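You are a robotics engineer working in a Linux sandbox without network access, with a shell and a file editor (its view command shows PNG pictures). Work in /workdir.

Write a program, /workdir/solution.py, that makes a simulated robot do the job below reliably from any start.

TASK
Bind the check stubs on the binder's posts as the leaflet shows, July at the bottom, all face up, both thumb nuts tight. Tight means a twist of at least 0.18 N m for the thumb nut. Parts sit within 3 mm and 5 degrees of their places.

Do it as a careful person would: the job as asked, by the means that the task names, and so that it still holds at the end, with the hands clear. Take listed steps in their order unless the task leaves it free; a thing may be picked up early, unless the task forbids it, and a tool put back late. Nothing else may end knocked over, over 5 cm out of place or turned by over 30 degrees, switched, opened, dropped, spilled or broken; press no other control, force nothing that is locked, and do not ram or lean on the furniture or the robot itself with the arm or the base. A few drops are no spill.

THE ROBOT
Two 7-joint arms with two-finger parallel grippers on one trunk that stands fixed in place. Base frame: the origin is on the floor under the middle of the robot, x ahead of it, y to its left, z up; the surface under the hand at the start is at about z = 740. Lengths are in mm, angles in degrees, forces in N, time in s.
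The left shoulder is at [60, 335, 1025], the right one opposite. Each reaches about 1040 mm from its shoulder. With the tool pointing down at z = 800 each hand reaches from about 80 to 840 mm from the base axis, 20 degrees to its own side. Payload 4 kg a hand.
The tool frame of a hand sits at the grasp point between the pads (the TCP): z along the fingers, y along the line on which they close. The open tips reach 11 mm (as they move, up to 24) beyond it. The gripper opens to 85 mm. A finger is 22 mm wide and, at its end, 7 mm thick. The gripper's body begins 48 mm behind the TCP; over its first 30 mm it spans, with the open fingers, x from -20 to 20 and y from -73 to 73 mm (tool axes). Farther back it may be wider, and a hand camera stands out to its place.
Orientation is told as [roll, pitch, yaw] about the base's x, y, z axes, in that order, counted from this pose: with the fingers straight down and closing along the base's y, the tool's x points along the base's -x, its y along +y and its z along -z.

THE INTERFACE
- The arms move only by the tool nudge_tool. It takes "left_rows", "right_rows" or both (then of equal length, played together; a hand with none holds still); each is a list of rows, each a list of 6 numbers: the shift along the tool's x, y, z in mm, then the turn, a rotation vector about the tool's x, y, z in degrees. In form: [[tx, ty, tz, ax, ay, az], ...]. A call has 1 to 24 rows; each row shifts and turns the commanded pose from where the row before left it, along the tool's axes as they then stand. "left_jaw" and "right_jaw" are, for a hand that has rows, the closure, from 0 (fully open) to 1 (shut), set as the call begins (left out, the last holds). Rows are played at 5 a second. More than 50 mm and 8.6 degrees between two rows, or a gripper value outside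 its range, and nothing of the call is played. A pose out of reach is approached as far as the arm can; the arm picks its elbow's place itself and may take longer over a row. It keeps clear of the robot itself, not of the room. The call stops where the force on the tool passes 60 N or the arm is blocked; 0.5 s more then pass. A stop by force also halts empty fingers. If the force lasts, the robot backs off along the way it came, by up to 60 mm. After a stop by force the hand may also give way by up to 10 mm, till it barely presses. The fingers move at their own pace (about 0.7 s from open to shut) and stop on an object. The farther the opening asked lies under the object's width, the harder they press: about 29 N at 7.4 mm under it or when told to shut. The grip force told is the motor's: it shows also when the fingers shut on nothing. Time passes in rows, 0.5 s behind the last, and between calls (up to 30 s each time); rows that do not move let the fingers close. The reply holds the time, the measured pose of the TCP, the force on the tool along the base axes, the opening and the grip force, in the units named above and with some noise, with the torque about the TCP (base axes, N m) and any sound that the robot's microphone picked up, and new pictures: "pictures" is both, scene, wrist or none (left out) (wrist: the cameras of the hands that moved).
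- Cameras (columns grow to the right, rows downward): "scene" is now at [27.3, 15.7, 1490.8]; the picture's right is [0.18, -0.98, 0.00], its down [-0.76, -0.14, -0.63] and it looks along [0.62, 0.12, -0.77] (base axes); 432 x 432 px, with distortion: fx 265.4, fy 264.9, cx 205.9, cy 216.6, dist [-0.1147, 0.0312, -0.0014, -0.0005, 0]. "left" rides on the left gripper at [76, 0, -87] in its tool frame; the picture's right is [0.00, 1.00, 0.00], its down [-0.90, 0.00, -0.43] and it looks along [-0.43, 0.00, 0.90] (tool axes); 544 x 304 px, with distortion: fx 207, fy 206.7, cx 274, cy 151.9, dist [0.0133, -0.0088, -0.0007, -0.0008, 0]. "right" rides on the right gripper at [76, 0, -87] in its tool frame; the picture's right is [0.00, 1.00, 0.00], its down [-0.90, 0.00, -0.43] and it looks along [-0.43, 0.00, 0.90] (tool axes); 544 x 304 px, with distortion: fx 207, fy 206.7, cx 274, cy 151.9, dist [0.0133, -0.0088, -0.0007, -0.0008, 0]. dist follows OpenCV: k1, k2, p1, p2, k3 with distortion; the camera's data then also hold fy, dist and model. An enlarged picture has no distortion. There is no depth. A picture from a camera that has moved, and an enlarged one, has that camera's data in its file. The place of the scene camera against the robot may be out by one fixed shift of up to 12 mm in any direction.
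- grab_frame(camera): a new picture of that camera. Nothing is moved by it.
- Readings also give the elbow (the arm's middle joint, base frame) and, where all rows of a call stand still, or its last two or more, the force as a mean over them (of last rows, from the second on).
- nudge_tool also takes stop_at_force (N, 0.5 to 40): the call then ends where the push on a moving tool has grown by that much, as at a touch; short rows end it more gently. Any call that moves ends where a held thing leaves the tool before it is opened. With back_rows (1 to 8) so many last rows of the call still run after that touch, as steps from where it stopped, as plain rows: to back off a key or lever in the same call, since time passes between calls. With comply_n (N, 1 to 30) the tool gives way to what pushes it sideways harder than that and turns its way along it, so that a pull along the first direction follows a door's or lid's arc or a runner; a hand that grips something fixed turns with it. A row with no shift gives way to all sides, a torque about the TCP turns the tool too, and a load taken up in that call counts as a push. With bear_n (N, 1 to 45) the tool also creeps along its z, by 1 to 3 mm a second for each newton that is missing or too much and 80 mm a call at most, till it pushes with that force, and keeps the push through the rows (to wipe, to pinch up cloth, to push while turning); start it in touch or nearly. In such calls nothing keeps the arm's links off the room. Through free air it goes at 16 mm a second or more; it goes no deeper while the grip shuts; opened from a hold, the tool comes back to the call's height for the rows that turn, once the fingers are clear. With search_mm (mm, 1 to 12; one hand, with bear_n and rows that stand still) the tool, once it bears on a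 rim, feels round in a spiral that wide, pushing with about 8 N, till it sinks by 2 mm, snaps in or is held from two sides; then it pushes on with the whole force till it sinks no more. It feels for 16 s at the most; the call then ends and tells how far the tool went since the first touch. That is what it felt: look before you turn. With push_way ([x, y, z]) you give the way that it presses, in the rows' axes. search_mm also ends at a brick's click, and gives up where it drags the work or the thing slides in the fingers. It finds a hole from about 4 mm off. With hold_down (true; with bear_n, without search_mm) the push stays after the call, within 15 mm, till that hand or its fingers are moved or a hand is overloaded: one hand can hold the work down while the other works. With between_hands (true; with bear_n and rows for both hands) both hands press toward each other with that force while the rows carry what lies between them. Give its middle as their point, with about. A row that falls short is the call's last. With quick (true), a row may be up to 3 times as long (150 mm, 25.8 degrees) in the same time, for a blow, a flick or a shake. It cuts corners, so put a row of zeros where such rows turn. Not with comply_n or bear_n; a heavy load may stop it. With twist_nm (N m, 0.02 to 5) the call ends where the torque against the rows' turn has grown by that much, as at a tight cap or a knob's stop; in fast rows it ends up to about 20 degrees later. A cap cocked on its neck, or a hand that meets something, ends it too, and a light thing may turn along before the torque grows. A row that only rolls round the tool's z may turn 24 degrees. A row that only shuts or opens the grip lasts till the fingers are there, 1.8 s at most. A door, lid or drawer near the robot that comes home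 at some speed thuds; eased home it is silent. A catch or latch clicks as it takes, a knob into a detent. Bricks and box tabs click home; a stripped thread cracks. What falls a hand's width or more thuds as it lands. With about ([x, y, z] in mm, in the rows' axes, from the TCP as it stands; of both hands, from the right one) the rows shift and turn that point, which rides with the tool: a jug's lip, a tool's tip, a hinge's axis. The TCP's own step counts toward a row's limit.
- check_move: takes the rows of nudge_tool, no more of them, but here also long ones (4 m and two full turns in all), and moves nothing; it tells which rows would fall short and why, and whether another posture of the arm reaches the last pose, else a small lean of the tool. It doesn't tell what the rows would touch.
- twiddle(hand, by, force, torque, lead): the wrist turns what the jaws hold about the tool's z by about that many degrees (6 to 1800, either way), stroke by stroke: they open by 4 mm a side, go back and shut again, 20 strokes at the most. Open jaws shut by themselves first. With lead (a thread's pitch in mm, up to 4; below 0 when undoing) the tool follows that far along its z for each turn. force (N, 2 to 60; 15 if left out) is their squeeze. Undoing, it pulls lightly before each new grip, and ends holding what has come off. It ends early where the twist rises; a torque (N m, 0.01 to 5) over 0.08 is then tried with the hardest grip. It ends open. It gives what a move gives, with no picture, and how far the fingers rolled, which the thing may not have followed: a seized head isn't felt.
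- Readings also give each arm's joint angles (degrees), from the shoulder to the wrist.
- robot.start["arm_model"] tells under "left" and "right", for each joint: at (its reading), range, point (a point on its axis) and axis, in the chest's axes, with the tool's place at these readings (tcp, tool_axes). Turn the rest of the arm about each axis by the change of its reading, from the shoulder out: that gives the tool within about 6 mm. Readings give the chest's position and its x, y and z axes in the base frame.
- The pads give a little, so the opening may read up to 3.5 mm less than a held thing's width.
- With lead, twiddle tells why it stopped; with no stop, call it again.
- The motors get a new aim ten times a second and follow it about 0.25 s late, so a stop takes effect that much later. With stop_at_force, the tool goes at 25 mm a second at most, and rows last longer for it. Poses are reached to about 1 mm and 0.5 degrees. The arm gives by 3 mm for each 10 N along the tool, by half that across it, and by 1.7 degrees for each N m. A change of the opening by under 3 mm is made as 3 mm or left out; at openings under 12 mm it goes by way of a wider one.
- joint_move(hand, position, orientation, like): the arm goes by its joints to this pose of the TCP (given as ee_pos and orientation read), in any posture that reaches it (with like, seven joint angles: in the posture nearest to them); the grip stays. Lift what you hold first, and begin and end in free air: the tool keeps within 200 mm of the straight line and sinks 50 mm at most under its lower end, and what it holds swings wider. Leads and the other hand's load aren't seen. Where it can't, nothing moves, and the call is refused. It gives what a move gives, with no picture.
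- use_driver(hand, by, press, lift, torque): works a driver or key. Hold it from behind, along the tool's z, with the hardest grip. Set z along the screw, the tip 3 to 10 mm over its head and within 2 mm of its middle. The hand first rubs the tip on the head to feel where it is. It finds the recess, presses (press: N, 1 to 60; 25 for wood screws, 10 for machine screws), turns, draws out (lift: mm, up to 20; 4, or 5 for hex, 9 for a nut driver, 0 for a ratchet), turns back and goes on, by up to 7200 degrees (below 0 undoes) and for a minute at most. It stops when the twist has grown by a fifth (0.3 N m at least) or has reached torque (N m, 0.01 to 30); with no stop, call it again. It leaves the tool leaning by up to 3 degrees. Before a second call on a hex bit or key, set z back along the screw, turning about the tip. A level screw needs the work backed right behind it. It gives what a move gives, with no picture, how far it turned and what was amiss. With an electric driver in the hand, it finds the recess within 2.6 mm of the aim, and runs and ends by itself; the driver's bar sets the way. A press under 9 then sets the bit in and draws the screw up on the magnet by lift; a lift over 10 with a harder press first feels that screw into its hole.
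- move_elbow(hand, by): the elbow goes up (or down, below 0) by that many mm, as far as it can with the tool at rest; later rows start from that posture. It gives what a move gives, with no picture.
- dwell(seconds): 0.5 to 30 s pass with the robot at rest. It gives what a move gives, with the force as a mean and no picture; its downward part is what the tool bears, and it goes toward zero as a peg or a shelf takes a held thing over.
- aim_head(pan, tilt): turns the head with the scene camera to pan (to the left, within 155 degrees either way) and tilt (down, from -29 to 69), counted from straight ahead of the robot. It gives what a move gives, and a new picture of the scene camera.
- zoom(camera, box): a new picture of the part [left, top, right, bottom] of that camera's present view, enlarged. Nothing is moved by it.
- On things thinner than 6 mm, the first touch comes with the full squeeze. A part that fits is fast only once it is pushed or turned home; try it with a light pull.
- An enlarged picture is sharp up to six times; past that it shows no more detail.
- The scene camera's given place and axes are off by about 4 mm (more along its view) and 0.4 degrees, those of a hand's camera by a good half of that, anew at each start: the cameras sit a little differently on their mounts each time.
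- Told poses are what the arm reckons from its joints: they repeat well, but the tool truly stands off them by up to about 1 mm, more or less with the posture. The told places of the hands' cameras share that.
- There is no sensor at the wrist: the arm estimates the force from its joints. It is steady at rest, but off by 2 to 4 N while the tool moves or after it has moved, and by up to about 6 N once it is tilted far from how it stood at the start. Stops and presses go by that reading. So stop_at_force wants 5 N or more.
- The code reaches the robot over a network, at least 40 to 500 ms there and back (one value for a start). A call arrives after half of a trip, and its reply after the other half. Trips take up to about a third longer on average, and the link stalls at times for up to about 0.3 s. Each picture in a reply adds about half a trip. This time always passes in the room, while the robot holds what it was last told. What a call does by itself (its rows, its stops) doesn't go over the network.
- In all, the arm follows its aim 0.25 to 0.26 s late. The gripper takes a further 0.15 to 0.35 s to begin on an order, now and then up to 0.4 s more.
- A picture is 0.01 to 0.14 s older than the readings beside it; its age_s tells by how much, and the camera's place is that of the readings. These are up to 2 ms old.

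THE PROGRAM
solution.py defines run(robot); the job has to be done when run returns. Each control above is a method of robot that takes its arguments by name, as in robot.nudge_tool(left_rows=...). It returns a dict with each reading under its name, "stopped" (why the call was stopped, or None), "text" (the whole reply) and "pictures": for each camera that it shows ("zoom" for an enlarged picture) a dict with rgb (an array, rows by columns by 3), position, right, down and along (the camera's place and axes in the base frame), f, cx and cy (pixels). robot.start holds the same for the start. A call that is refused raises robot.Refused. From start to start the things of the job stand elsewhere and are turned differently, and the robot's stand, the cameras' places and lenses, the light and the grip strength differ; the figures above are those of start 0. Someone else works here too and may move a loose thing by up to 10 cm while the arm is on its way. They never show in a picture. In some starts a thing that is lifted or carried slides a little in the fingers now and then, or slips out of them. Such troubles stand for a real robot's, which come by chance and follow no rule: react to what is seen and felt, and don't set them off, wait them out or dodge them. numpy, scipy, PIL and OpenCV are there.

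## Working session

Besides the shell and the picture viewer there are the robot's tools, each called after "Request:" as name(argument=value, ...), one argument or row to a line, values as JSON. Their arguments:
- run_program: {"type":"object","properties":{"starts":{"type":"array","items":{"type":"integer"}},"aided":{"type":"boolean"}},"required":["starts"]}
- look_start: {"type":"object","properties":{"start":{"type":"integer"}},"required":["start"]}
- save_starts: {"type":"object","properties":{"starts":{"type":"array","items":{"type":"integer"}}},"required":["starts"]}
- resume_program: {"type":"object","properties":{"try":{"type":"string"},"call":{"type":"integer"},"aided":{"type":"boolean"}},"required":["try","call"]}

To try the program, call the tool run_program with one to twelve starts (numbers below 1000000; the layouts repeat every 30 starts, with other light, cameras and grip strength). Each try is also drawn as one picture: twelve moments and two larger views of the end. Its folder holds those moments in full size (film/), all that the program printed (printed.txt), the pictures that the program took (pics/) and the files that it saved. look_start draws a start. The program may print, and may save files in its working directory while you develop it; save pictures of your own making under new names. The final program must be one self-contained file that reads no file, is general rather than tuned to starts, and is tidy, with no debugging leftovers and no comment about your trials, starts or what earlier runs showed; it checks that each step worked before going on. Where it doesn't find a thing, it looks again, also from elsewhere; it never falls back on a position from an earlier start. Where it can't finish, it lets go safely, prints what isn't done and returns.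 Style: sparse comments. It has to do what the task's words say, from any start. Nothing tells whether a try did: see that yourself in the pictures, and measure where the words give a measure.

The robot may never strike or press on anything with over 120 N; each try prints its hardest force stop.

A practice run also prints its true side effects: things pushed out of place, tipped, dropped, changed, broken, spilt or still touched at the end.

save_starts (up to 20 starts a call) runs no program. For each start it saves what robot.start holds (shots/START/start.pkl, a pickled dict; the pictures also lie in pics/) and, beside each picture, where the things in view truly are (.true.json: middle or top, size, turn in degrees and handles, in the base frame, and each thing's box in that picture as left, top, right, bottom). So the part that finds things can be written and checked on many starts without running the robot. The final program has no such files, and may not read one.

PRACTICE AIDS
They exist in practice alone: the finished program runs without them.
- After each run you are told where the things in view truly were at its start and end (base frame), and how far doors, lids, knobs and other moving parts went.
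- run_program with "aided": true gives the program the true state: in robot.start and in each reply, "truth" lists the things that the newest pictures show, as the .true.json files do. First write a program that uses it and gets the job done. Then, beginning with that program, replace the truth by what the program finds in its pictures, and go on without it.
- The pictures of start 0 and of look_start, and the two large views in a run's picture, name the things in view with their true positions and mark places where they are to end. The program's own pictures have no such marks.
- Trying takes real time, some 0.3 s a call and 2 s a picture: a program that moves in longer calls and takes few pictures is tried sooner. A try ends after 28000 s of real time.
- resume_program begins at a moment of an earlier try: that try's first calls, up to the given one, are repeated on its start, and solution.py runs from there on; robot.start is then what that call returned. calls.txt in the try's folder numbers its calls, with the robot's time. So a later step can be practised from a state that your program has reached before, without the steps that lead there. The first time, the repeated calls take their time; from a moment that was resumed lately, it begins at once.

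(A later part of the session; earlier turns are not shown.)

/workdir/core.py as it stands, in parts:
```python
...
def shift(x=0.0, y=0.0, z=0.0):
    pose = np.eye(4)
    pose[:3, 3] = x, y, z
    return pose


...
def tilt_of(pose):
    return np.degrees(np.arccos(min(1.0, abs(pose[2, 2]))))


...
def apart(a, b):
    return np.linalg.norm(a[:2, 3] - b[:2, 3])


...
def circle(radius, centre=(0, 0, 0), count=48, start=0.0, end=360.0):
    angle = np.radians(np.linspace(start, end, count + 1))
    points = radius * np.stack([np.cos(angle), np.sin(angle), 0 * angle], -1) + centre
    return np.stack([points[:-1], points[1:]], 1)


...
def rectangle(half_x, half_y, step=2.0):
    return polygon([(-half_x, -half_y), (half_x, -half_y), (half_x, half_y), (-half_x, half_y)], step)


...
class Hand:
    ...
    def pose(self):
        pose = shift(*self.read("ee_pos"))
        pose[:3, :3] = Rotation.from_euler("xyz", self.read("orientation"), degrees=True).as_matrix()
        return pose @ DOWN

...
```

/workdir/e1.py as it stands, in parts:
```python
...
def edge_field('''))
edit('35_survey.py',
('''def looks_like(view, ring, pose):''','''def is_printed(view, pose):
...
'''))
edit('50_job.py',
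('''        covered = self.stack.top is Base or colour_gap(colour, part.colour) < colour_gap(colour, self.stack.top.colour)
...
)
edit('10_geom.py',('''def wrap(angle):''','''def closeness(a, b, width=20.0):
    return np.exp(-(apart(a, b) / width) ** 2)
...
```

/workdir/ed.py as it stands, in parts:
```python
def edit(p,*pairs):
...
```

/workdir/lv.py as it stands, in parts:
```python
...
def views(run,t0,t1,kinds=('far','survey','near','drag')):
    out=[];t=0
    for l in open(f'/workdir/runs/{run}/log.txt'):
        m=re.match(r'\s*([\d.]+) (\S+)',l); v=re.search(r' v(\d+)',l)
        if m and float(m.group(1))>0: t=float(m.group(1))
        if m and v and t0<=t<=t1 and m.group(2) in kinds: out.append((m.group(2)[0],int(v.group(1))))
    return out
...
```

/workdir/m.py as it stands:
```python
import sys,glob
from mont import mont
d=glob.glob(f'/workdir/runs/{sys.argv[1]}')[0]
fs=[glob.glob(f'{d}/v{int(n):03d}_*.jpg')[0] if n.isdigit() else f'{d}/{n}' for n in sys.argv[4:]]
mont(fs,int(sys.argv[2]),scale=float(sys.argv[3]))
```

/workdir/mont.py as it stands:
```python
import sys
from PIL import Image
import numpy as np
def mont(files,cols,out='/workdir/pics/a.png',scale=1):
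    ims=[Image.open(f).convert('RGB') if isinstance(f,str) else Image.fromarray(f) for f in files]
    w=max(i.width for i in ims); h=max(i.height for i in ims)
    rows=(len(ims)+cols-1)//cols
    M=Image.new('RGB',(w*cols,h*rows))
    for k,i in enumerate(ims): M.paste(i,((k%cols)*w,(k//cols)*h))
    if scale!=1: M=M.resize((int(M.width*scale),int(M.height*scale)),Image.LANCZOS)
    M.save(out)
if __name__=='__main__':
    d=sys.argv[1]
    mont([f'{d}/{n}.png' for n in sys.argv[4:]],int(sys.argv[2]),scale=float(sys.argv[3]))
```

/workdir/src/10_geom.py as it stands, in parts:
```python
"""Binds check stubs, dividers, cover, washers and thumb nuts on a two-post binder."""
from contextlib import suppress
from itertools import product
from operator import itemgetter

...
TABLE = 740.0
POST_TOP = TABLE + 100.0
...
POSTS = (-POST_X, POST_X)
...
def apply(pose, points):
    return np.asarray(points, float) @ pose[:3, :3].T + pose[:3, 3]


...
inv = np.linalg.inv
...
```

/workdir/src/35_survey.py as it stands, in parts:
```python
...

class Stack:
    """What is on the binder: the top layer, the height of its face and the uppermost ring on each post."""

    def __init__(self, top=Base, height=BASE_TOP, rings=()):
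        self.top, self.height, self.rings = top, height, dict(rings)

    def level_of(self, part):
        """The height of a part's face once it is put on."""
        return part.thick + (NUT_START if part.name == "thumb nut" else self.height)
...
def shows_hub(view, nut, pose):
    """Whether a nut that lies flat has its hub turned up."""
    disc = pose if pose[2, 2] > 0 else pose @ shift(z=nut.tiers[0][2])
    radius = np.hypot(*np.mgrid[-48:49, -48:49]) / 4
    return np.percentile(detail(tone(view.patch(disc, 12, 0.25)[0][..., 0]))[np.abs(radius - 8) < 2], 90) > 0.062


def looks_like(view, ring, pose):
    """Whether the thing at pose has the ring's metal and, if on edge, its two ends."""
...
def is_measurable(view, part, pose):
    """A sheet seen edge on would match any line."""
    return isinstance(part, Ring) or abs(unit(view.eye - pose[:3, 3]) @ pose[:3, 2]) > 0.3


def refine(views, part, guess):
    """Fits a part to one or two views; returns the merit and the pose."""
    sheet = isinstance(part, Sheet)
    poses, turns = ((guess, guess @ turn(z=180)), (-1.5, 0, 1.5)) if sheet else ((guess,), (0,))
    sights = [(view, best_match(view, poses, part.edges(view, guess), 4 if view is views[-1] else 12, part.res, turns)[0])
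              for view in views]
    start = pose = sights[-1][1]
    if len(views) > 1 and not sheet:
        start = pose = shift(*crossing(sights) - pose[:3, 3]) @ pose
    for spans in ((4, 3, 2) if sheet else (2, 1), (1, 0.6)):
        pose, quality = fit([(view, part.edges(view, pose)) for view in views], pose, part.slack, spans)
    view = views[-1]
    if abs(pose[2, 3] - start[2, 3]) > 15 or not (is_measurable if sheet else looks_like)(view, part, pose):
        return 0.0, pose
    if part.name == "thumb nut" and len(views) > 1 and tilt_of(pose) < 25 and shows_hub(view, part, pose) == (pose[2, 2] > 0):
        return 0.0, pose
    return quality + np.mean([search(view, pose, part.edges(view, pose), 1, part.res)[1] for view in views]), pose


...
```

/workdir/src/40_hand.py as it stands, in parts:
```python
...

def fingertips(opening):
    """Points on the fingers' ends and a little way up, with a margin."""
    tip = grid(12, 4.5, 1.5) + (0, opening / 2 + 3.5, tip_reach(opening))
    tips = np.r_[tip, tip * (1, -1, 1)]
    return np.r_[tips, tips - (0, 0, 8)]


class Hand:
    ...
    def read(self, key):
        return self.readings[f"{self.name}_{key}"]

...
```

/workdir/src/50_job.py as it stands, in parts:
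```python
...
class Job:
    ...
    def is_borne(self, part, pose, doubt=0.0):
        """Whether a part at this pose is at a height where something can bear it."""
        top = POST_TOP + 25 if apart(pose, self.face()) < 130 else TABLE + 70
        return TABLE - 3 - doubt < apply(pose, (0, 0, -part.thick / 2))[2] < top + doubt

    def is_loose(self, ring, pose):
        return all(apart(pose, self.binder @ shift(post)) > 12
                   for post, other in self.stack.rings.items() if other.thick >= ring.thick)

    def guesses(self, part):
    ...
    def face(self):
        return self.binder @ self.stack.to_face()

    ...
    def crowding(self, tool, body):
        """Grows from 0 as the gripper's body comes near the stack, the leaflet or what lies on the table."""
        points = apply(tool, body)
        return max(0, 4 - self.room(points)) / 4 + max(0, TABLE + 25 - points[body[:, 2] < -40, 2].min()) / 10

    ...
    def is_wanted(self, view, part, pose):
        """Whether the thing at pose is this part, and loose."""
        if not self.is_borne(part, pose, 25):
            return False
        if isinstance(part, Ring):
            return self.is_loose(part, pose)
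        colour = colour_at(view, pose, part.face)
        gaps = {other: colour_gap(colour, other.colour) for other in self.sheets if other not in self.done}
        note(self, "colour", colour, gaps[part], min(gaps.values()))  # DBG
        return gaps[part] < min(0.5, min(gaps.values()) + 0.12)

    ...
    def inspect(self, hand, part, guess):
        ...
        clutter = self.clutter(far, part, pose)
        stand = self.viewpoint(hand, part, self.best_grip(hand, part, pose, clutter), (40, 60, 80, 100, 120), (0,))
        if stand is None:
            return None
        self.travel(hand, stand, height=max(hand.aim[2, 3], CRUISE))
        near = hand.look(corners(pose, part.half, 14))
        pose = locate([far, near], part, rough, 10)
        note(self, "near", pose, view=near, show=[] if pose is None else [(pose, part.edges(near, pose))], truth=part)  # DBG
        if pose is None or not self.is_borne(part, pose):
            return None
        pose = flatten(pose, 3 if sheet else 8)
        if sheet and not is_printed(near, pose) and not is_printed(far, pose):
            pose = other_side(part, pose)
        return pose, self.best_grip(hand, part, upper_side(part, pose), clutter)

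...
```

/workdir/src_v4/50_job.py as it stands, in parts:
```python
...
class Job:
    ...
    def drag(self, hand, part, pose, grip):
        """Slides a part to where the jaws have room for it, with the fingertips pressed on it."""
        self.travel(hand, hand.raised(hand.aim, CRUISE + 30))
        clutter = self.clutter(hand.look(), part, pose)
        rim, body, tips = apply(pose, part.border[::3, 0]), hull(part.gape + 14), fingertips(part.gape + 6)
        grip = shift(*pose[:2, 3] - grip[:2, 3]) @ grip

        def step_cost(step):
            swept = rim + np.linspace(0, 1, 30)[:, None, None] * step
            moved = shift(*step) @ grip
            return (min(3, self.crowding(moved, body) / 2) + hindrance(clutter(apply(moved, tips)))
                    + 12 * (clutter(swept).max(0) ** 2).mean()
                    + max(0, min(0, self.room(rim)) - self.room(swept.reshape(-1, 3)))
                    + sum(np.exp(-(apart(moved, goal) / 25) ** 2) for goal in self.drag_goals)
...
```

```bash
cd /workdir && sed -n '1594,1625p;1660,1694p' runs/040_start11/log.txt | cut -c1-200; python3 m.py 040_start11 3 0.8 426 427 458 459 463 464
```

```text
3188.2 survey [0 0 0 4 0 0 1 1 1 0 0 0 0] v457
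   0.0 looks 0.69 0.04 
   0.0 looks 0.66 0.01 
   0.0 looks 0.67 0.01 
   0.0 looks 0.67 0.01 
   0.0 looks 0.69 0.02 
   0.0 looks 0.73 0.02 
   0.0 locate 0.81 [642.9 -124.9 748.3 -0.02 3.01] 1.00 
   0.0 looks 0.69 0.01 
   0.0 looks 0.68 0.00 
   0.0 looks 0.95 0.00 
   0.0 looks 0.10 0.20 
   0.0 looks 0.10 0.03 
   0.0 looks 0.12 0.19 
   0.0 locate 1.28 [648.9 -121.8 756.7 -49.3 88.9] -0.02 
3193.1 far thumb nut [648.9 -121.8 756.7 -49.3 88.9] v458
   0.0 looks 0.56 0.55 
   0.0 looks 0.51 0.51 
   0.0 looks 0.56 0.54 
   0.0 looks 0.56 0.47 
   0.0 looks 0.51 0.53 
   0.0 looks 0.57 0.51 
   0.0 locate 0.88 [645.6 -127.4 746.4 -49.3 4.24] -1.00 
   0.0 looks 0.53 0.53 
   0.0 looks 0.54 0.50 
   0.0 looks 0.54 0.52 
   0.0 looks 0.51 0.52 
   0.0 looks 0.51 0.52 
   0.0 looks 0.57 0.51 
   0.0 locate 0.93 [646.5 -123.8 767.9 -49.3 25.8] 0.90 
3197.3 near - v459
3209.1 rings [[[853.1 354.4 758.0] 0] [[399.7 -151.6 758.0] 0] [[771.1 38.9 758.0] 0] [[606.2 59.7 758.0] 0]] 
   0.0 looks 0.08 0.00 
   0.0 looks 0.09 0.00 
   0.0 locate 0.52 [564.3 197.0 778.4 -0.03 3.29] 1.00 
3225.5 far thumb nut - v462
   0.0 looks 0.50 0.13 
   0.0 looks 0.50 0.13 
   0.0 looks 0.65 0.01 
   0.0 looks 0.69 0.02 
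   0.0 looks 0.69 0.02 
   0.0 looks 0.67 0.01 
   0.0 locate 0.84 [648.0 -132.4 746.4 0.17 6.06] -0.99 
   0.0 looks 0.67 0.01 
   0.0 looks 0.66 0.01 
   0.0 looks 0.67 0.00 
   0.0 looks 0.93 0.00 
   0.0 looks 0.10 0.04 
   0.0 looks 0.10 0.15 
   0.0 locate 1.26 [648.5 -121.9 755.6 -49.2 89.1] -0.02 
3234.5 far thumb nut [648.5 -121.9 755.6 -49.2 89.1] v463
   0.0 looks 0.55 0.56 
   0.0 looks 0.57 0.54 
   0.0 looks 0.51 0.52 
   0.0 looks 0.56 0.53 
   0.0 looks 0.56 0.53 
   0.0 looks 0.56 0.50 
   0.0 locate 0.83 [644.4 -130.8 740.2 -49.2 4.33] -1.00 
   0.0 looks 0.51 0.51 
   0.0 looks 0.52 0.51 
   0.0 looks 0.51 0.51 
   0.0 looks 0.54 0.51 
   0.0 looks 0.51 0.52 
   0.0 looks 0.56 0.50 
   0.0 locate 0.83 [644.4 -130.8 740.2 -49.2 4.33] -1.00 
3239.0 near - v464
3244.6 PRINT Trying again: the thumb nut is not to be seen 
```

View /workdir/pics/a.png

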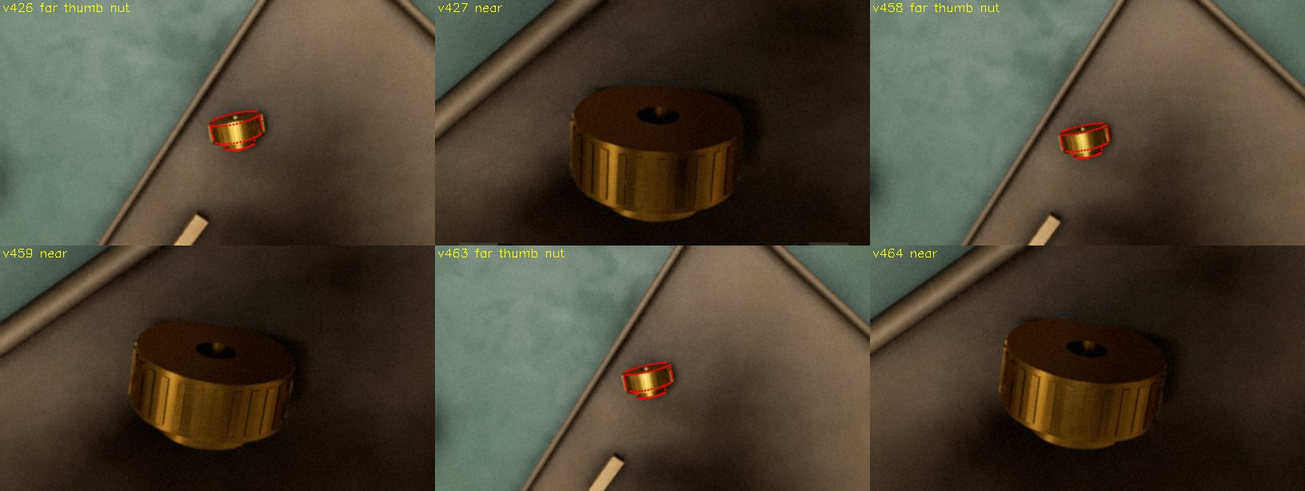

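```bash
cd /workdir && python3 - <<'E'
from ed import edit
edit('35_survey.py',("""    view = views[-1]
    if abs(pose[2, 3] - start[2, 3]) > 15 or not (is_measurable if sheet else looks_like)(view, part, pose):
        return 0.0, pose
    if part.name == "thumb nut" and len(views) > 1 and tilt_of(pose) < 25 and shows_hub(view, part, pose) == (pose[2, 2] > 0):
        return 0.0, pose
""","""    if abs(pose[2, 3] - start[2, 3]) > 15 or not is_measurable(views[-1], part, pose):
        return 0.0, pose
    if not sheet and not any(looks_like(view, part, pose) for view in views):
        return 0.0, pose
    flat_nut = part.name == "thumb nut" and tilt_of(pose) < 25
    if flat_nut and len(views) > 1 and shows_hub(views[-1], part, pose) == (pose[2, 2] > 0):
        return 0.0, pose
"""))
edit('50_job.py',("""    def is_loose(self, ring, pose):
        return all(apart(pose, self.binder @ shift(post)) > 12
                   for post, other in self.stack.rings.items() if other.thick >= ring.thick)
""","""    def is_loose(self, part, pose):
        \"\"\"Whether the pose is not that of a part already put on.\"\"\"
        if isinstance(part, Sheet):
            return apart(pose, self.face()) > 8 or pose[2, 3] > self.stack.height + 6 or tilt_of(pose) > 8
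        return all(apart(pose, self.binder @ shift(post)) > 12
                   for post, other in self.stack.rings.items() if other.thick >= part.thick)
"""),
("""        if not self.is_borne(part, pose, 25):
            return False
        if isinstance(part, Ring):
            return self.is_loose(part, pose)
""","""        if not (self.is_borne(part, pose, 25) and self.is_loose(part, pose)):
            return False
        if isinstance(part, Ring):
            return True
"""),
("""        if pose is None or not self.is_borne(part, pose):
            return None
""","""        if pose is None or not (self.is_borne(part, pose) and self.is_loose(part, pose)):
            return None
"""))
E
python3 build.py; grep -n "60 N\|force on the tool passed\|passed" runs/040_start27/log.txt | cut -c1-260; python3 sh.py 040_start27 500 2430
```

```text
592:2111.2 missed [545.4 -35.7 810.4 165.8 8.59] 225.7 [-0.00 0.00 -0.00 -0.00 0.00 0.00]  | right joints allow a turn about the tool's z of: [160.0, -250.0] | stops so far: 1, the hardest at 60 N | stopped in row 7 (right hand): the force on the tool passed i
593:2111.2 PRINT Trying again: stopped in row 7 (right hand): the force on the tool passed its limit at 60  
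603:2154.3 missed [544.4 -35.8 810.0 165.7 8.58] 225.7 [0.00 0.00 0.00 0.00 -0.00 0.00]  | right joints allow a turn about the tool's z of: [160.0, -250.0] | stops so far: 2, the hardest at 60 N | stopped in row 7 (right hand): the force on the tool passed its
604:2154.3 PRINT Trying again: stopped in row 7 (right hand): the force on the tool passed its limit at 60  
614:2197.4 missed [544.7 -35.7 810.1 165.8 8.55] 225.7 [0.00 0.00 0.00 0.00 -0.00 -0.00]  | right joints allow a turn about the tool's z of: [160.0, -250.0] | stops so far: 3, the hardest at 60 N | stopped in row 7 (right hand): the force on the tool passed it
615:2197.4 PRINT Trying again: stopped in row 7 (right hand): the force on the tool passed its limit at 60  
625:2240.9 missed [559.3 -39.5 810.8 165.7 8.46] 224.6 [1.79 -0.13 -8.94 1.81 0.23 0.12]  | right joints allow a turn about the tool's z of: [160.0, -250.0] | stops so far: 3, the hardest at 60 N
1264:4095.9 missed [487.8 46.3 853.6 -71.5 0.22] 113.2 [0.45 0.31 -3.57 -0.10 0.00 -0.28]  | right joints allow a turn about the tool's z of: [280.0, -150.0] | stops so far: 3, the hardest at 60 N
1266:4100.8 missed [487.3 46.1 890.0 -71.2 0.00] 112.9 [-0.36 -0.34 3.60 -0.00 0.10 0.28]  | right joints allow a turn about the tool's z of: [280.0, -150.0] | stops so far: 3, the hardest at 60 N
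n75[479 91 781 147 0] down-2.4 shut54.0 RESULT ok Septem way 66 s 0 troubles INJECT September stubs near T[516 119 753 152 7]
520 S79 n81[518 118 758 151 6] RUB82[87 -50] short2.8 T[525 114 752 152 7]
576 f86- n88[526 113 758 152 6] RUB89[87 -50] short2.8 T[532 108 752 152 6]
623 f93- n95[533 107 757 152 6] RUB96[48 28] short2.5 T[538 109 752 156 7]
668 n101[540 108 757 156 7] RUB102[70 -26] short3.0 T[555 101 745 156 0]
704 n107[556 100 751 156 1] down-1.9 shut54.0 set n109[363 -151 763 -85 1] down-1.0 shut54.0 low RESULT ok Septem near 282 s 4 troubles n117[479 237 752 -81 1] down-1.3 shut54.0 INJECT third quarter divider near T[414 11 741 140 180]
839 f122- S123 n125[419 7 741 -40 2] RUB126[12 -10] short3.9 T[428 2 741 142 180]
921 n131[433 -2 741 -38 1] RUB132[20 -15] short4.3 T[450 -1 741 151 180]
966 n137[455 -4 741 -28 1] RUB138[-88 48] short15.6STOP T[450 -1 741 151 180]
1016 f142- n144[456 -4 742 -29 2] RUB145[88 -48] short3.3STOP T[522 -15 741 163 180]
1090 n154[528 -18 741 -17 2] RUB155[72 -22] short4.3 T[553 -21 741 168 180]
1172 n161[558 -22 742 -12 2] down12.9 T[553 -21 741 169 180]
1209 n166[558 -22 742 -12 2] down12.4 T[553 -21 741 169 180]
1243 n171[559 -22 742 -11 2] RUB172[-5 -24] short3.4 T[552 -36 741 174 180]
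1291 n177[558 -37 742 -6 2] down8.1 T[552 -36 741 174 180]
1326 n182[558 -37 742 -6 3] RUB183[-75 8] short3.6 T[487 -29 741 174 180]
1377 n188[493 -30 742 -6 1] RUB189[-100 10] short3.9 T[398 -20 741 174 180]
1435 n194[404 -20 742 -6 4] down6.3 shut54.0 set n196[362 -153 752 -86 0] down4.6 shut54.0 set n198[361 -151 752 -85 0] down4.6 shut54.0 handed set n201[472 240 753 -81 1] down-1.5 shut54.0 RESULT ok third  near 775 s 11 troubles INJECT third quarter divider near T[534 -34 747 167 172]
1614 f205- n207[540 -35 748 -13 12] RUB208[-98 22] short-2.5 T[519 -32 741 169 180]
1669 f212- n214[525 -33 742 -11 1] RUB215[-98 19] short4.3 T[432 -14 741 169 180]
1746 n220[438 -15 742 -11 1] down4.5 shut54.0 set n222[363 -153 751 -86 1] down5.3 shut54.0 set n224[362 -152 752 -85 0] down4.7 shut54.0 handed set n227[474 235 754 99 1] down-1.3 shut54.0 low RESULT ok third  near 335 s 2 troubles n235[474 389 762 -86 1] down-1.5 shut54.0 INJECT October stubs late T[500 141 755 169 13]
1973 S239 n241[501 140 759 168 13] RUB242[3 15] short-1.8 T[508 149 756 154 5]
2033 n247[509 147 761 154 11] down-0.8 shut54.0 RESULT ok Octobe late 104 s 1 troubles INJECT October stubs near T[545 -44 752 166 171]
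2074 S251 "stopped in row 7 (right hand): force on" T[545 -44 752 166 171]
2111 S256 "stopped in row 7 (right hand): force on" T[545 -44 752 166 171]
2154 S261 "stopped in row 7 (right hand): force on" T[545 -44 752 166 171]
2197 S266 n268[546 -43 758 -14 8] T[545 -44 752 166 171]
2244 n273[546 -44 758 -14 9] down-1.0 shut54.0 set n275[361 -151 763 95 1] down-0.9 shut54.0 set n277[362 -151 763 94 0] down-1.7 shut54.0 handed set n280[475 236 763 -81 0] down-1.3 shut54.0 low RESULT ok Octobe near 362 s 4 troubles
```

```bash
cd /workdir && sed -n '575,632p' runs/040_start27/log.txt | grep -v "locate" | cut -c1-330; grep " tip " runs/040_start27/log.txt | awk '{print $1,$3,$4,$6}' | awk 'NR%2==0' | sed -n '8,50p' | tr '\n' ';'
```

```text
2051.0 colour [119.7 60.2 30.7] 0.23 0.23 
2054.7 near [509.1 147.1 761.0 154.0 11.3] v247
2061.3 down -0.75 [-0.90 -0.50 2.00] - 
2065.4 shut 54.0 29.8 [-1.90 -0.60 1.70] 
2067.2 RESULT ok Octobe late 104 s 1 troubles 
2067.2 INJECT October stubs near 
2074.0 PRINT Trying again: injected 
2074.0 TROUBLE   TRUE [545.0 -44.0 752.0 166.0 171]
2079.5 seated [0.81 0.09 1.49 0.00 0.00 0.41] 0.57 [33.2 39.0 49.3] 1.37 0.16 v248
2082.2 tip [564.3 24.5 840.0 163.5 0.00] 0.73 v249
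2082.2 tip [488.0 47.1 840.0 163.5 0.00] 0.85 v250
2087.9 survey [0 1 3 3 1 1 1 2 1] v251
2107.9 colour [204.2 116.6 61.3] 0.21 0.21 
2107.9 far October stubs [546.3 -43.4 758.7 -14.2 8.59] v252
2107.9 colour [204.2 116.6 61.3] 0.21 0.21 
2111.2 missed [545.4 -35.7 810.4 165.8 8.59] 225.7 [-0.00 0.00 -0.00 -0.00 0.00 0.00]  | right joints allow a turn about the tool's z of: [160.0, -250.0] | stops so far: 1, the hardest at 60 N | stopped in row 7 (right hand): the force on the tool passed its limit at 60 N (the readings are from after the stop); the commanded pos
2111.2 PRINT Trying again: stopped in row 7 (right hand): the force on the tool passed its limit at 60  
2111.2 TROUBLE   TRUE [545.0 -44.0 752.0 166.0 171]
2123.3 seated [0.78 0.28 2.25 0.00 0.00 0.24] 0.71 [33.4 39.4 50.2] 1.38 0.17 v253
2125.9 tip [564.3 24.3 840.0 163.5 0.00] 0.75 v254
2125.9 tip [487.8 46.9 840.0 163.5 0.00] 0.86 v255
2131.6 survey [0 1 3 3 1 1 1 2 1] v256
2151.0 colour [187.1 106.6 56.0] 0.18 0.18 
2151.0 far October stubs [545.6 -43.5 758.3 -14.3 8.58] v257
2151.0 colour [187.1 106.6 56.0] 0.18 0.18 
2154.3 missed [544.4 -35.8 810.0 165.7 8.58] 225.7 [0.00 0.00 0.00 0.00 -0.00 0.00]  | right joints allow a turn about the tool's z of: [160.0, -250.0] | stops so far: 2, the hardest at 60 N | stopped in row 7 (right hand): the force on the tool passed its limit at 60 N (the readings are from after the stop); the commanded pose 
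2154.3 PRINT Trying again: stopped in row 7 (right hand): the force on the tool passed its limit at 60  
2154.3 TROUBLE   TRUE [545.0 -44.0 752.0 166.0 171]
2166.2 seated [0.75 0.42 2.03 0.00 0.00 0.22] 0.66 [32.2 38.2 48.1] 1.38 0.16 v258
2168.8 tip [564.3 24.3 840.0 163.6 0.00] 0.72 v259
2168.8 tip [487.7 46.8 840.0 163.6 0.00] 0.85 v260
2174.2 survey [0 1 3 3 1 1 1 2 1] v261
2194.1 colour [206.3 118.3 62.6] 0.21 0.21 
2194.1 far October stubs [545.9 -43.4 758.4 -14.2 8.55] v262
2194.1 colour [206.3 118.3 62.6] 0.21 0.21 
2197.4 missed [544.7 -35.7 810.1 165.8 8.55] 225.7 [0.00 0.00 0.00 0.00 -0.00 -0.00]  | right joints allow a turn about the tool's z of: [160.0, -250.0] | stops so far: 3, the hardest at 60 N | stopped in row 7 (right hand): the force on the tool passed its limit at 60 N (the readings are from after the stop); the commanded pose
2197.4 PRINT Trying again: stopped in row 7 (right hand): the force on the tool passed its limit at 60  
2197.4 TROUBLE   TRUE [545.0 -44.0 752.0 166.0 171]
2209.2 seated [0.59 0.27 2.47 0.00 0.00 0.25] 0.69 [33.2 39.4 50.1] 1.38 0.17 v263
2212.0 tip [564.1 24.2 840.0 163.6 0.00] 0.73 v264
2212.0 tip [487.6 46.8 840.0 163.6 0.00] 0.83 v265
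2217.6 survey [0 1 3 3 1 1 1 2 1] v266
2237.5 colour [199.5 114.4 60.7] 0.19 0.19 
2237.5 far October stubs [546.0 -43.5 758.2 -14.3 8.46] v267
2237.5 colour [199.5 114.4 60.7] 0.19 0.19 
2240.9 missed [559.3 -39.5 810.8 165.7 8.46] 224.6 [1.79 -0.13 -8.94 1.81 0.23 0.12]  | right joints allow a turn about the tool's z of: [160.0, -250.0] | stops so far: 3, the hardest at 60 N
2240.9 near [545.8 -43.4 758.0 -14.2 8.28] v268
2243.7 PRINT Trying again: the way to the October stubs is blocked 
2243.7 TROUBLE   TRUE [545.0 -44.0 752.0 166.0 171]
2255.8 seated [0.85 0.19 1.25 0.00 0.00 0.29] 0.54 [33.5 39.8 50.5] 1.38 0.17 v269
2258.4 tip [564.4 24.5 840.0 163.5 0.00] 0.81 v270
2258.4 tip [488.0 46.9 840.0 163.5 0.00] 0.80 v271
80.5 [450.3 61.8 147.5;130.1 [451.1 62.1 147.5;172.7 [451.1 61.9 147.3;235.9 [450.8 61.9 147.4;313.2 [451.0 61.9 147.5;333.7 [451.3 61.8 147.4;352.5 [451.3 61.8 147.4;361.5 [451.1 61.4 147.4;405.2 [451.5 62.5 147.4;474.1 [451.7 62.4 147.5;528.2 [451.8 62.3 147.5;585.8 [451.9 62.6 147.5;632.0 [451.7 62.6 147.5;677.1 [451.8 62.3 147.4;712.8 [451.5 62.5 147.5;779.0 [450.9 62.3 147.4;847.0 [451.8 62.8 147.5;931.4 [451.7 62.4 147.4;980.4 [451.8 62.4 147.5;1034.5 [451.8 62.4 147.4;1104.6 [457.7 58.9 147.5;1127.6 [486.1 46.0 160.0;1186.9 [487.9 46.9 160.6;1224.2 [487.9 46.8 163.4;1258.1 [488.0 46.8 163.5;1305.8 [487.8 46.9 163.5;1340.8 [487.9 46.8 163.5;1394.9 [488.0 46.7 163.5;1452.7 [487.9 47.1 163.5;1621.7 [487.7 47.0 163.6;1687.0 [487.7 47.0 163.5;1764.0 [488.0 47.0 163.5;1920.2 [488.2 46.9 163.5;1981.4 [487.8 46.8 163.4;2047.3 [487.8 46.8 163.6;2082.2 [488.0 47.1 163.5;2125.9 [487.8 46.9 163.5;2168.8 [487.7 46.8 163.6;2212.0 [487.6 46.8 163.6;2258.4 [488.0 46.9 163.5;2406.2 [488.2 46.9 163.7;2488.3 [488.0 46.9 163.5;2558.4 [488.2 46.8 163.6;
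```

```bash
cd /workdir && grep -n "hull(\|crowding(\|body" src/*.py | cut -c1-190
```

```text
src/40_hand.py:15:def hull(opening):
src/50_job.py:291:    def crowding(self, tool, body):
src/50_job.py:292:        """Grows from 0 as the gripper's body comes near the stack, the leaflet or what lies on the table."""
src/50_job.py:293:        points = apply(tool, body)
src/50_job.py:294:        return max(0, 4 - self.room(points)) / 4 + max(0, TABLE + 25 - points[body[:, 2] < -40, 2].min()) / 10
src/50_job.py:298:        body, tips = hull(part.gape), fingertips(part.gape)
src/50_job.py:305:            cost += self.crowding(tool, body) + max(0, 14 - self.room(sight)) / 25
src/50_job.py:328:        return self.crowding(tool, hull(opening)) < 1.25
src/50_job.py:373:        tool = min(tools, key=lambda tool: self.crowding(tool, hull(0.0)) + apart(tool, pose) / 60
src/50_job.py:394:        rim, body, tips = apply(pose, part.border[::3, 0]), hull(part.gape + 14), fingertips(part.gape + 6)
src/50_job.py:395:        grip, shut = shift(*pose[:2, 3] - grip[:2, 3]) @ grip, hull(0.0)
src/50_job.py:401:            return (price + min(3, self.crowding(moved, body) / 2) + hindrance(clutter(apply(moved, tips)))
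src/50_job.py:404:                    + 2 * max(self.crowding(shift(*share * step) @ tool, shut) for share in (0, 0.5, 1))
src/50_job.py:533:                    + 300 * self.crowding(tool, hull(part.gape)) + 40 * place[2, 3])
```

```bash
cd /workdir && python3 - <<'E'
from ed import edit
edit('10_geom.py',("from contextlib import suppress\n","from contextlib import suppress\nfrom functools import lru_cache\n"))
edit('40_hand.py',(("def hull(opening):","def fingertips"),'''@lru_cache
def profile(opening):
    """Cross-sections of the wrist and the gripper: z, half depth and half width."""
    jaw = opening / 2
    return np.array([(-230, 65, 65), (-170, 60, 60), (-100, 40, 55), (-75, 20, min(jaw + 50, 73)),
                     (-50, 20, min(jaw + 42, 73)), (-25, 16, jaw + 30), (0, 11, jaw + 11), (22, 11, jaw + 7)])


@lru_cache
def hull(opening):
    """Points on the outside of the gripper, its camera and the wrist."""
    camera = [(78, -80, 22, 24), (78, -110, 28, 24), (25, -135, 70, 45)]
    sections = [(0, *section) for section in profile(opening)] + camera
    points = np.concatenate([rectangle(half_x, half_y, 7)[:, 0] + (x, 0, z) for x, z, half_x, half_y in sections])
    return points[(points[:, 2] < -30) | (np.abs(points[:, 1]) >= opening / 2)]


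def hull_gap(opening, points):
    """At least how far points in the tool's frame are from the gripper and its camera."""
    x, y, z = points.T
    heights, depths, widths = profile(opening).T
    gripper = np.max([np.abs(x) - np.interp(z, heights, depths), np.abs(y) - np.interp(z, heights, widths),
                      z - heights[-1], np.minimum(opening / 2 - np.abs(y), z + 30)], 0)
    return np.minimum(gripper, np.max([np.abs(x - 70) - 36, np.abs(y) - 24, z + 80], 0))


'''))
edit('35_survey.py',("""        self.top, self.height, self.rings = top, height, dict(rings)
""","""        self.top, self.height, self.rings = top, height, dict(rings)
        self.posts = np.concatenate([circle(3.0, (x, 0, z), 6)[:, 0] for x in POSTS
                                     for z in np.arange(0, height - POST_TOP, -4)])
""")) if 'class Stack' in open('src/35_survey.py').read() else print('elsewhere')
edit('50_job.py',("""    def crowding(self, tool, body):
        \"\"\"Grows from 0 as the gripper's body comes near the stack, the leaflet or what lies on the table.\"\"\"
        points = apply(tool, body)
        return max(0, 4 - self.room(points)) / 4 + max(0, TABLE + 25 - points[body[:, 2] < -40, 2].min()) / 10
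""","""    def crowding(self, tool, opening):
        \"\"\"Grows from 0 as the gripper's body comes near the stack, the leaflet or what lies on the table.\"\"\"
        body = hull(opening)
        points = apply(tool, body)
        room = min(self.room(points), hull_gap(opening, apply(inv(tool) @ self.binder, self.stack.posts)).min())
        return max(0, 4 - room) / 4 + max(0, TABLE + 25 - points[body[:, 2] < -40, 2].min()) / 10
"""),
("body, tips = hull(part.gape), fingertips(part.gape)","tips = fingertips(part.gape)"),
("self.crowding(tool, body) + max(0, 14","self.crowding(tool, part.gape) + max(0, 14"),
("self.crowding(tool, hull(opening))","self.crowding(tool, opening)"),
("self.crowding(tool, hull(0.0))","self.crowding(tool, 0.0)"),
("rim, body, tips = apply(pose, part.border[::3, 0]), hull(part.gape + 14), fingertips(part.gape + 6)","rim, tips = apply(pose, part.border[::3, 0]), fingertips(part.gape + 6)"),
("grip, shut = shift(*pose[:2, 3] - grip[:2, 3]) @ grip, hull(0.0)","grip = shift(*pose[:2, 3] - grip[:2, 3]) @ grip"),
("self.crowding(moved, body)","self.crowding(moved, part.gape + 14)"),
("@ tool, shut)","@ tool, 0.0)"),
("self.crowding(tool, hull(part.gape))","self.crowding(tool, part.gape)"))
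E
python3 build.py; cat t32.py; python3 sh.py 040_start11 660 1360; python3 sh.py 040_start23 2020 2500; python3 sh.py 040_start23 3000 3430; python3 sh.py 040_start20 1510 2060;  python3 sh.py 040_start23 1500 1920
```

```text
import time
from mock import *
from t10 import load
from mont import mont
from viz import over
import dbg
def setup(s,k):
    j=job(s); T=truth(s%30)
    g=lambda n:[t for t in T if t['name'].startswith(n)][0]
    b=g('binder back'); j.binder=level(*b['centre'][:2],840,b['yaw'])@shift(0,16)
    j.leaflet=level(b['centre'][0]+200,b['centre'][1],740,-90)
    for i,sh in enumerate(j.sheets):
        t=g(dbg.NAMES[sh.name[:4]]); sh.home=level(*t['centre'][:2],752,t['yaw'])
        if i<=k: j.lifted.add(sh)
        if i<k: j.done.append(sh); j.stack=j.stack.plus(sh,None)
    return j
if __name__=='__main__':
  out=[]
  for run,s,k,ns in (('033_start32',32,7,(114,125,130)),('033_start27',27,3,(96,)),('033_start31',31,5,(103,105))):
    for n in ns:
        j=setup(s,k); part=j.sheets[k]
        view,ps=load(run,n); t=time.time(); pose=locate([view],part,ps[0],34)
        print(run,n,'%.1fs'%(time.time()-t),dbg.fmt(pose))
        if pose is None: continue
        hand=j.nearest(pose); hand.aim=view.told@inv(hand.mount)
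        up=upper_side(part,pose)
        tool=j.best_grip(hand,part,up,j.clutter(view,part,up))
        g=inv(up)@tool
        print('   wanted',j.is_wanted(view,part,pose),'printed',is_printed(view,pose),'row',np.round(up[2,:3],2),'tool',dbg.fmt(tool),'wind %.0f'%hand.winding(tool),'grip',np.round(g[:3,3]),'pitch %.0f'%tilt_of(g),'cam over plane %.0f'%apply(g,(100,0,-80))[2],'room %.1f'%j.room(apply(tool,hull(part.gape))))
        out.append(over(view,[(pose,part.outline),(tool,np.stack([fingertips(part.gape)]*2,1))]))
  mont(out,3)
down-1.4 shut54.1 RESULT ok third  late 83 s 0 troubles INJECT third quarter divider near T[491 57 745 -97 9]
682 f104- S105 n107[491 64 746 -97 7] RUB108[-74 -13] short1.2 T[490 57 745 -97 9]
741 n113[490 63 746 -97 8] RUB114[-12 -99] short8.2STOP T[490 57 745 -97 9]
772 f118- n120[490 63 746 -97 8] RUB121[-58 -48] short0.6 T[490 57 745 -97 9]
824 n126[490 63 746 -97 8] RUB127[-12 -99] short9.2STOP T[490 57 745 -97 9]
853 f131- n133[490 63 746 -97 8] RUB134[-38 14] short0.8 T[490 57 745 -97 9]
904 n139[490 64 746 -97 8] RUB140[2 15] short-0.9 T[460 72 741 -73 0]
934 n145[457 78 742 -73 0] down3.6 shut54.1 "stopped in row 8 (left hand): held thing" T[508 161 758 -98 13]
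960 f149- f150- f151- f152- f153- S154 n157[508 168 757 -98 13] down16.7 T[509 160 760 -98 18]
1066 n162[508 166 759 -98 13] down7.2 T[507 160 761 -98 12]
1082 n167[509 168 759 -98 12] RUB168[2 15] short-1.4 T[516 178 759 -105 11]
1110 n173[517 184 758 -105 9] down13.9 T[516 178 758 -105 10]
1128 n178[517 185 758 -105 10] down14.5 T[517 177 760 -105 15]
1147 n183[517 184 759 -106 10] RUB184[4 14] short-1.3 T[524 198 757 -108 8]
1178 n189[526 204 757 -109 8] down13.1 T[524 198 757 -108 8]
1193 n194[526 204 757 -109 8] down12.9 T[524 198 757 -108 8]
1209 n199[526 205 757 -109 8] RUB200[12 38] short-0.7 T[548 239 755 -114 8]
1245 n205[550 245 755 -114 7] down-1.4 shut53.8 "divider slipped out" T[547 240 755 -115 8]
1272 n210[550 246 756 -115 8] down0.1 shut54.1 set n212[555 231 754 -83 4] down-0.6 shut54.1 set n214[553 230 753 -84 1] down0.8 shut54.4 low RESULT ok third  near 689 s 17 troubles
INJECT December stubs late T[459 9 750 -4 9]
2029 S296 n298[460 11 754 -4 9] down10.2 T[459 9 750 -4 9]
2069 n303[460 11 755 -4 9] down8.6 T[459 9 750 -4 9]
2096 n308[460 12 756 -4 9] RUB309[-25 2] short-0.5 T[434 13 750 -3 9]
2135 n314[434 15 756 -3 8] down6.6 T[433 13 750 -3 9]
2164 n319[434 15 755 -3 9] down2.3 shut59.5 T[432 14 749 1 8]
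2199 n324[433 15 751 1 1] RUB325[-25 -0] short-1.8 T[402 13 745 1 0]
2241 n330[403 14 751 1 1] down0.2 shut58.1 T[402 14 746 1 0]
2277 n335[404 15 751 1 0] down-0.2 shut58.1 T[402 13 746 1 0]
2315 n340[403 14 752 1 1] RUB341[-15 3] short-1.8 T[393 13 745 1 0]
2355 n346[394 14 751 1 0] down-0.0 shut58.1 T[393 14 746 1 0]
2391 n351[394 15 751 1 1] down0.4 shut58.1 T[393 14 746 1 0]
2428 n356[394 15 751 1 2] RUB357[-9 -24] short-0.8 T[386 -8 745 2 0]
2469 n362[385 -8 751 2 1] down-1.1 shut53.9 RESULT ok Decemb late 475 s 12 troubles INJECT December stubs late
RESULT ok cover late 184 s 1 troubles INJECT cover near T[557 29 750 -7 13]
3011 S438 n440[558 30 751 -7 12] RUB441[-99 12] short-1.8 T[452 19 748 4 12]
3057 n446[452 20 748 6 10] down8.5 T[452 19 748 5 11]
3085 n451[452 20 750 5 12] down7.7 T[452 19 748 4 11]
3113 n456[452 19 749 5 11] RUB457[-15 -1] short-2.8 T[430 12 747 4 11]
3154 n462[431 13 748 4 11] down15.7 T[430 12 747 4 11]
3181 n467[431 13 749 4 12] down15.2 T[430 12 747 4 11]
3208 n472[431 13 749 4 12] RUB473[-15 -1] short-2.0 T[430 12 742 3 0]
3249 n478[431 14 743 3 1] down15.7 T[430 12 742 3 0]
3280 n483[430 13 743 3 0] down15.2 T[430 12 742 3 0]
3307 n488[430 13 743 3 1] RUB489[-40 -2] short1.6 T[388 11 742 3 0]
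3348 n494[388 12 744 3 0] down4.0 shut56.0 set n496[416 135 756 91 0] down-2.3 shut56.0 low RESULT ok cover near 425 s 10 troubles
down-1.9 shut54.1 RESULT ok fourth near 125 s 1 troubles INJECT fourth quarter divider near T[529 -61 748 -6 169]
1524 n235[523 -60 748 173 10] RUB236[75 -8] short-1.8STOP T[572 -54 747 1 168]
1569 n241[565 -55 747 -179 10] down6.6 T[572 -54 747 1 168]
1596 n246[565 -55 747 -179 10] down6.5 T[572 -54 747 1 168]
1624 n251[565 -55 747 -179 10] RUB252[55 1] short-1.9 T[617 -48 741 2 180]
1671 n257[611 -48 742 -178 0] down7.4 T[617 -48 741 2 180]
1702 n262[611 -48 742 -178 0] down7.8 T[617 -48 741 2 180]
1729 n267[611 -48 742 -178 1] RUB268[25 1] short3.8 T[633 -47 741 1 180]
1775 n273[627 -47 742 -178 0] down5.1 shut50.5 T[633 -46 741 2 180]
1814 n278[626 -46 742 -177 0] down8.1 T[633 -46 741 2 180]
1842 n283[626 -46 742 -177 0] RUB284[15 1] short3.5 T[637 -46 741 3 180]
1882 n289[631 -46 742 -177 0] down7.5 T[637 -46 741 3 180]
1913 n294[631 -46 742 -177 1] down5.5 shut54.1 set n296[509 -169 754 -94 1] down-1.9 shut54.1 handed set n299[418 271 754 79 1] down-2.0 shut54.1 low RESULT ok fourth near 537 s 11 troubles
T[565 20 751 -1 168]
1509 S232 n234[566 20 756 179 12] RUB235[55 -0] short-1.8 T[594 17 745 -1 180]
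1553 n240[596 18 752 179 1] down-0.7 shut58.1 T[594 18 746 0 180]
1592 n245[595 19 751 -180 1] down-0.5 shut58.1 T[594 18 746 0 180]
1630 n250[596 20 752 -180 1] RUB251[25 0] short-1.0 T[622 18 745 0 180]
1673 n256[623 19 751 -180 0] down0.2 shut58.1 T[622 18 746 0 180]
1712 n261[623 20 751 -180 0] down0.1 shut58.1 T[623 19 746 0 180]
1750 n266[624 20 751 -180 0] RUB267[15 3] short1.6 T[636 18 745 0 180]
1791 n272[637 20 750 -180 0] down-1.4 shut53.9 set n274[501 134 763 93 0] down-1.3 shut53.9 handed set n277[420 -242 764 -92 1] down-1.3 shut53.9 RESULT ok Novemb near 415 s 7 troubles INJECT November stubs near
```

```bash
cd /workdir && cat build.py && cat > lint.py <<'E'
import ast,re,collections
src=open('final.py').read(); tree=ast.parse(src)
for i,l in enumerate(src.split('\n'),1):
    if len(l)>120: print('LONG',i,len(l),l.strip()[:70])
for f in ast.walk(tree):
    if isinstance(f,ast.FunctionDef):
        st={n.id for n in ast.walk(f) if isinstance(n,ast.Name) and isinstance(n.ctx,ast.Store)}|{a.arg for a in f.args.args}
        ld={n.id for n in ast.walk(f) if isinstance(n,ast.Name) and isinstance(n.ctx,ast.Load)}
        un=st-ld-{'_','self'}
        if un: print('UNUSED',f.name,un)
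words=collections.Counter(re.findall(r'[A-Za-z_]\w*',src))
for n in ast.walk(tree):
    if isinstance(n,(ast.FunctionDef,ast.ClassDef)) and words[n.name]<2 and not n.name.startswith('__'): print('NEVER',n.name)
    if isinstance(n,ast.Attribute) and isinstance(n.ctx,ast.Store) and words[n.attr]<2: print('ATTR',n.attr)
for n in tree.body:
    if isinstance(n,ast.Assign):
        for t in ast.walk(n.targets[0]):
            if isinstance(t,ast.Name) and words[t.id]<2: print('CONST',t.id)
print(len(src.split('\n')),'lines')
E
python3 lint.py
```

```text
import glob,sys,re
text=''.join(open(f).read() for f in sorted(glob.glob('/workdir/src/*.py'))).rstrip('\n')+'\n'
open('/workdir/core.py','w').write(text)
clean=''.join(l for l in text.splitlines(True) if not l.rstrip().endswith('# DBG'))
open('/workdir/final.py','w').write(clean)
LONG 466 142 yield [flat[1] @ middle @ turn(z=bearing) @ turn(x=tilt) @ inv(middle)
LONG 598 128 pieces.append(self.rings[x].border + (x, HOLE_Y, min(self.level_of(sel
LONG 769 122 sights = [(view, best_match(view, poses, part.edges(view, guess), 4 if
LONG 954 129 return [shift(*start[:3, 3] + way * share) @ turn(*lean + (last_lean -
LONG 1095 128 stands = [(hand, level(540, 250 * hand.side, 1050, yaw * hand.side) @ 
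LONG 1138 123 patches = [(onto_stack(patch, face[2, 3] + ring.thick), 0) for patch i
LONG 1251 124 grip = level(aside, 0, 3 * corner - sheet.depth, flip) @ DOWN @ turn(y
LONG 1365 143 yield 0.3 + min(1.5, tilt_of(pose) / 8) + max(0, tilt_of(pose) - 45) /
LONG 1468 125 stopped = hand.move(*(hand.leaned(place @ inv(hand.hold)) for place in
LONG 1549 121 for sinks, pitches in (((0,), (0,)), ((-4, -2, 0, 2), (-12, -8, -5, -2
LONG 1636 129 covered = self.stack.top is Base or (colour_gap(colours, part.colour) 
UNUSED edges {'pose', 'view'}
UNUSED ways_to_lie {'view'}
UNUSED sight_binder {'score'}
UNUSED stroke {'stopped'}
1825 lines
```

```bash
cd /workdir; ls shots | wc -l; ls shots/3 shots/3/pics
```

```text
30
shots/3:
pics
start.pkl

shots/3/pics:
000_left.json
000_left.png
000_left.true.json
000_right.json
000_right.png
000_right.true.json
000_scene.json
000_scene.png
000_scene.true.json
```

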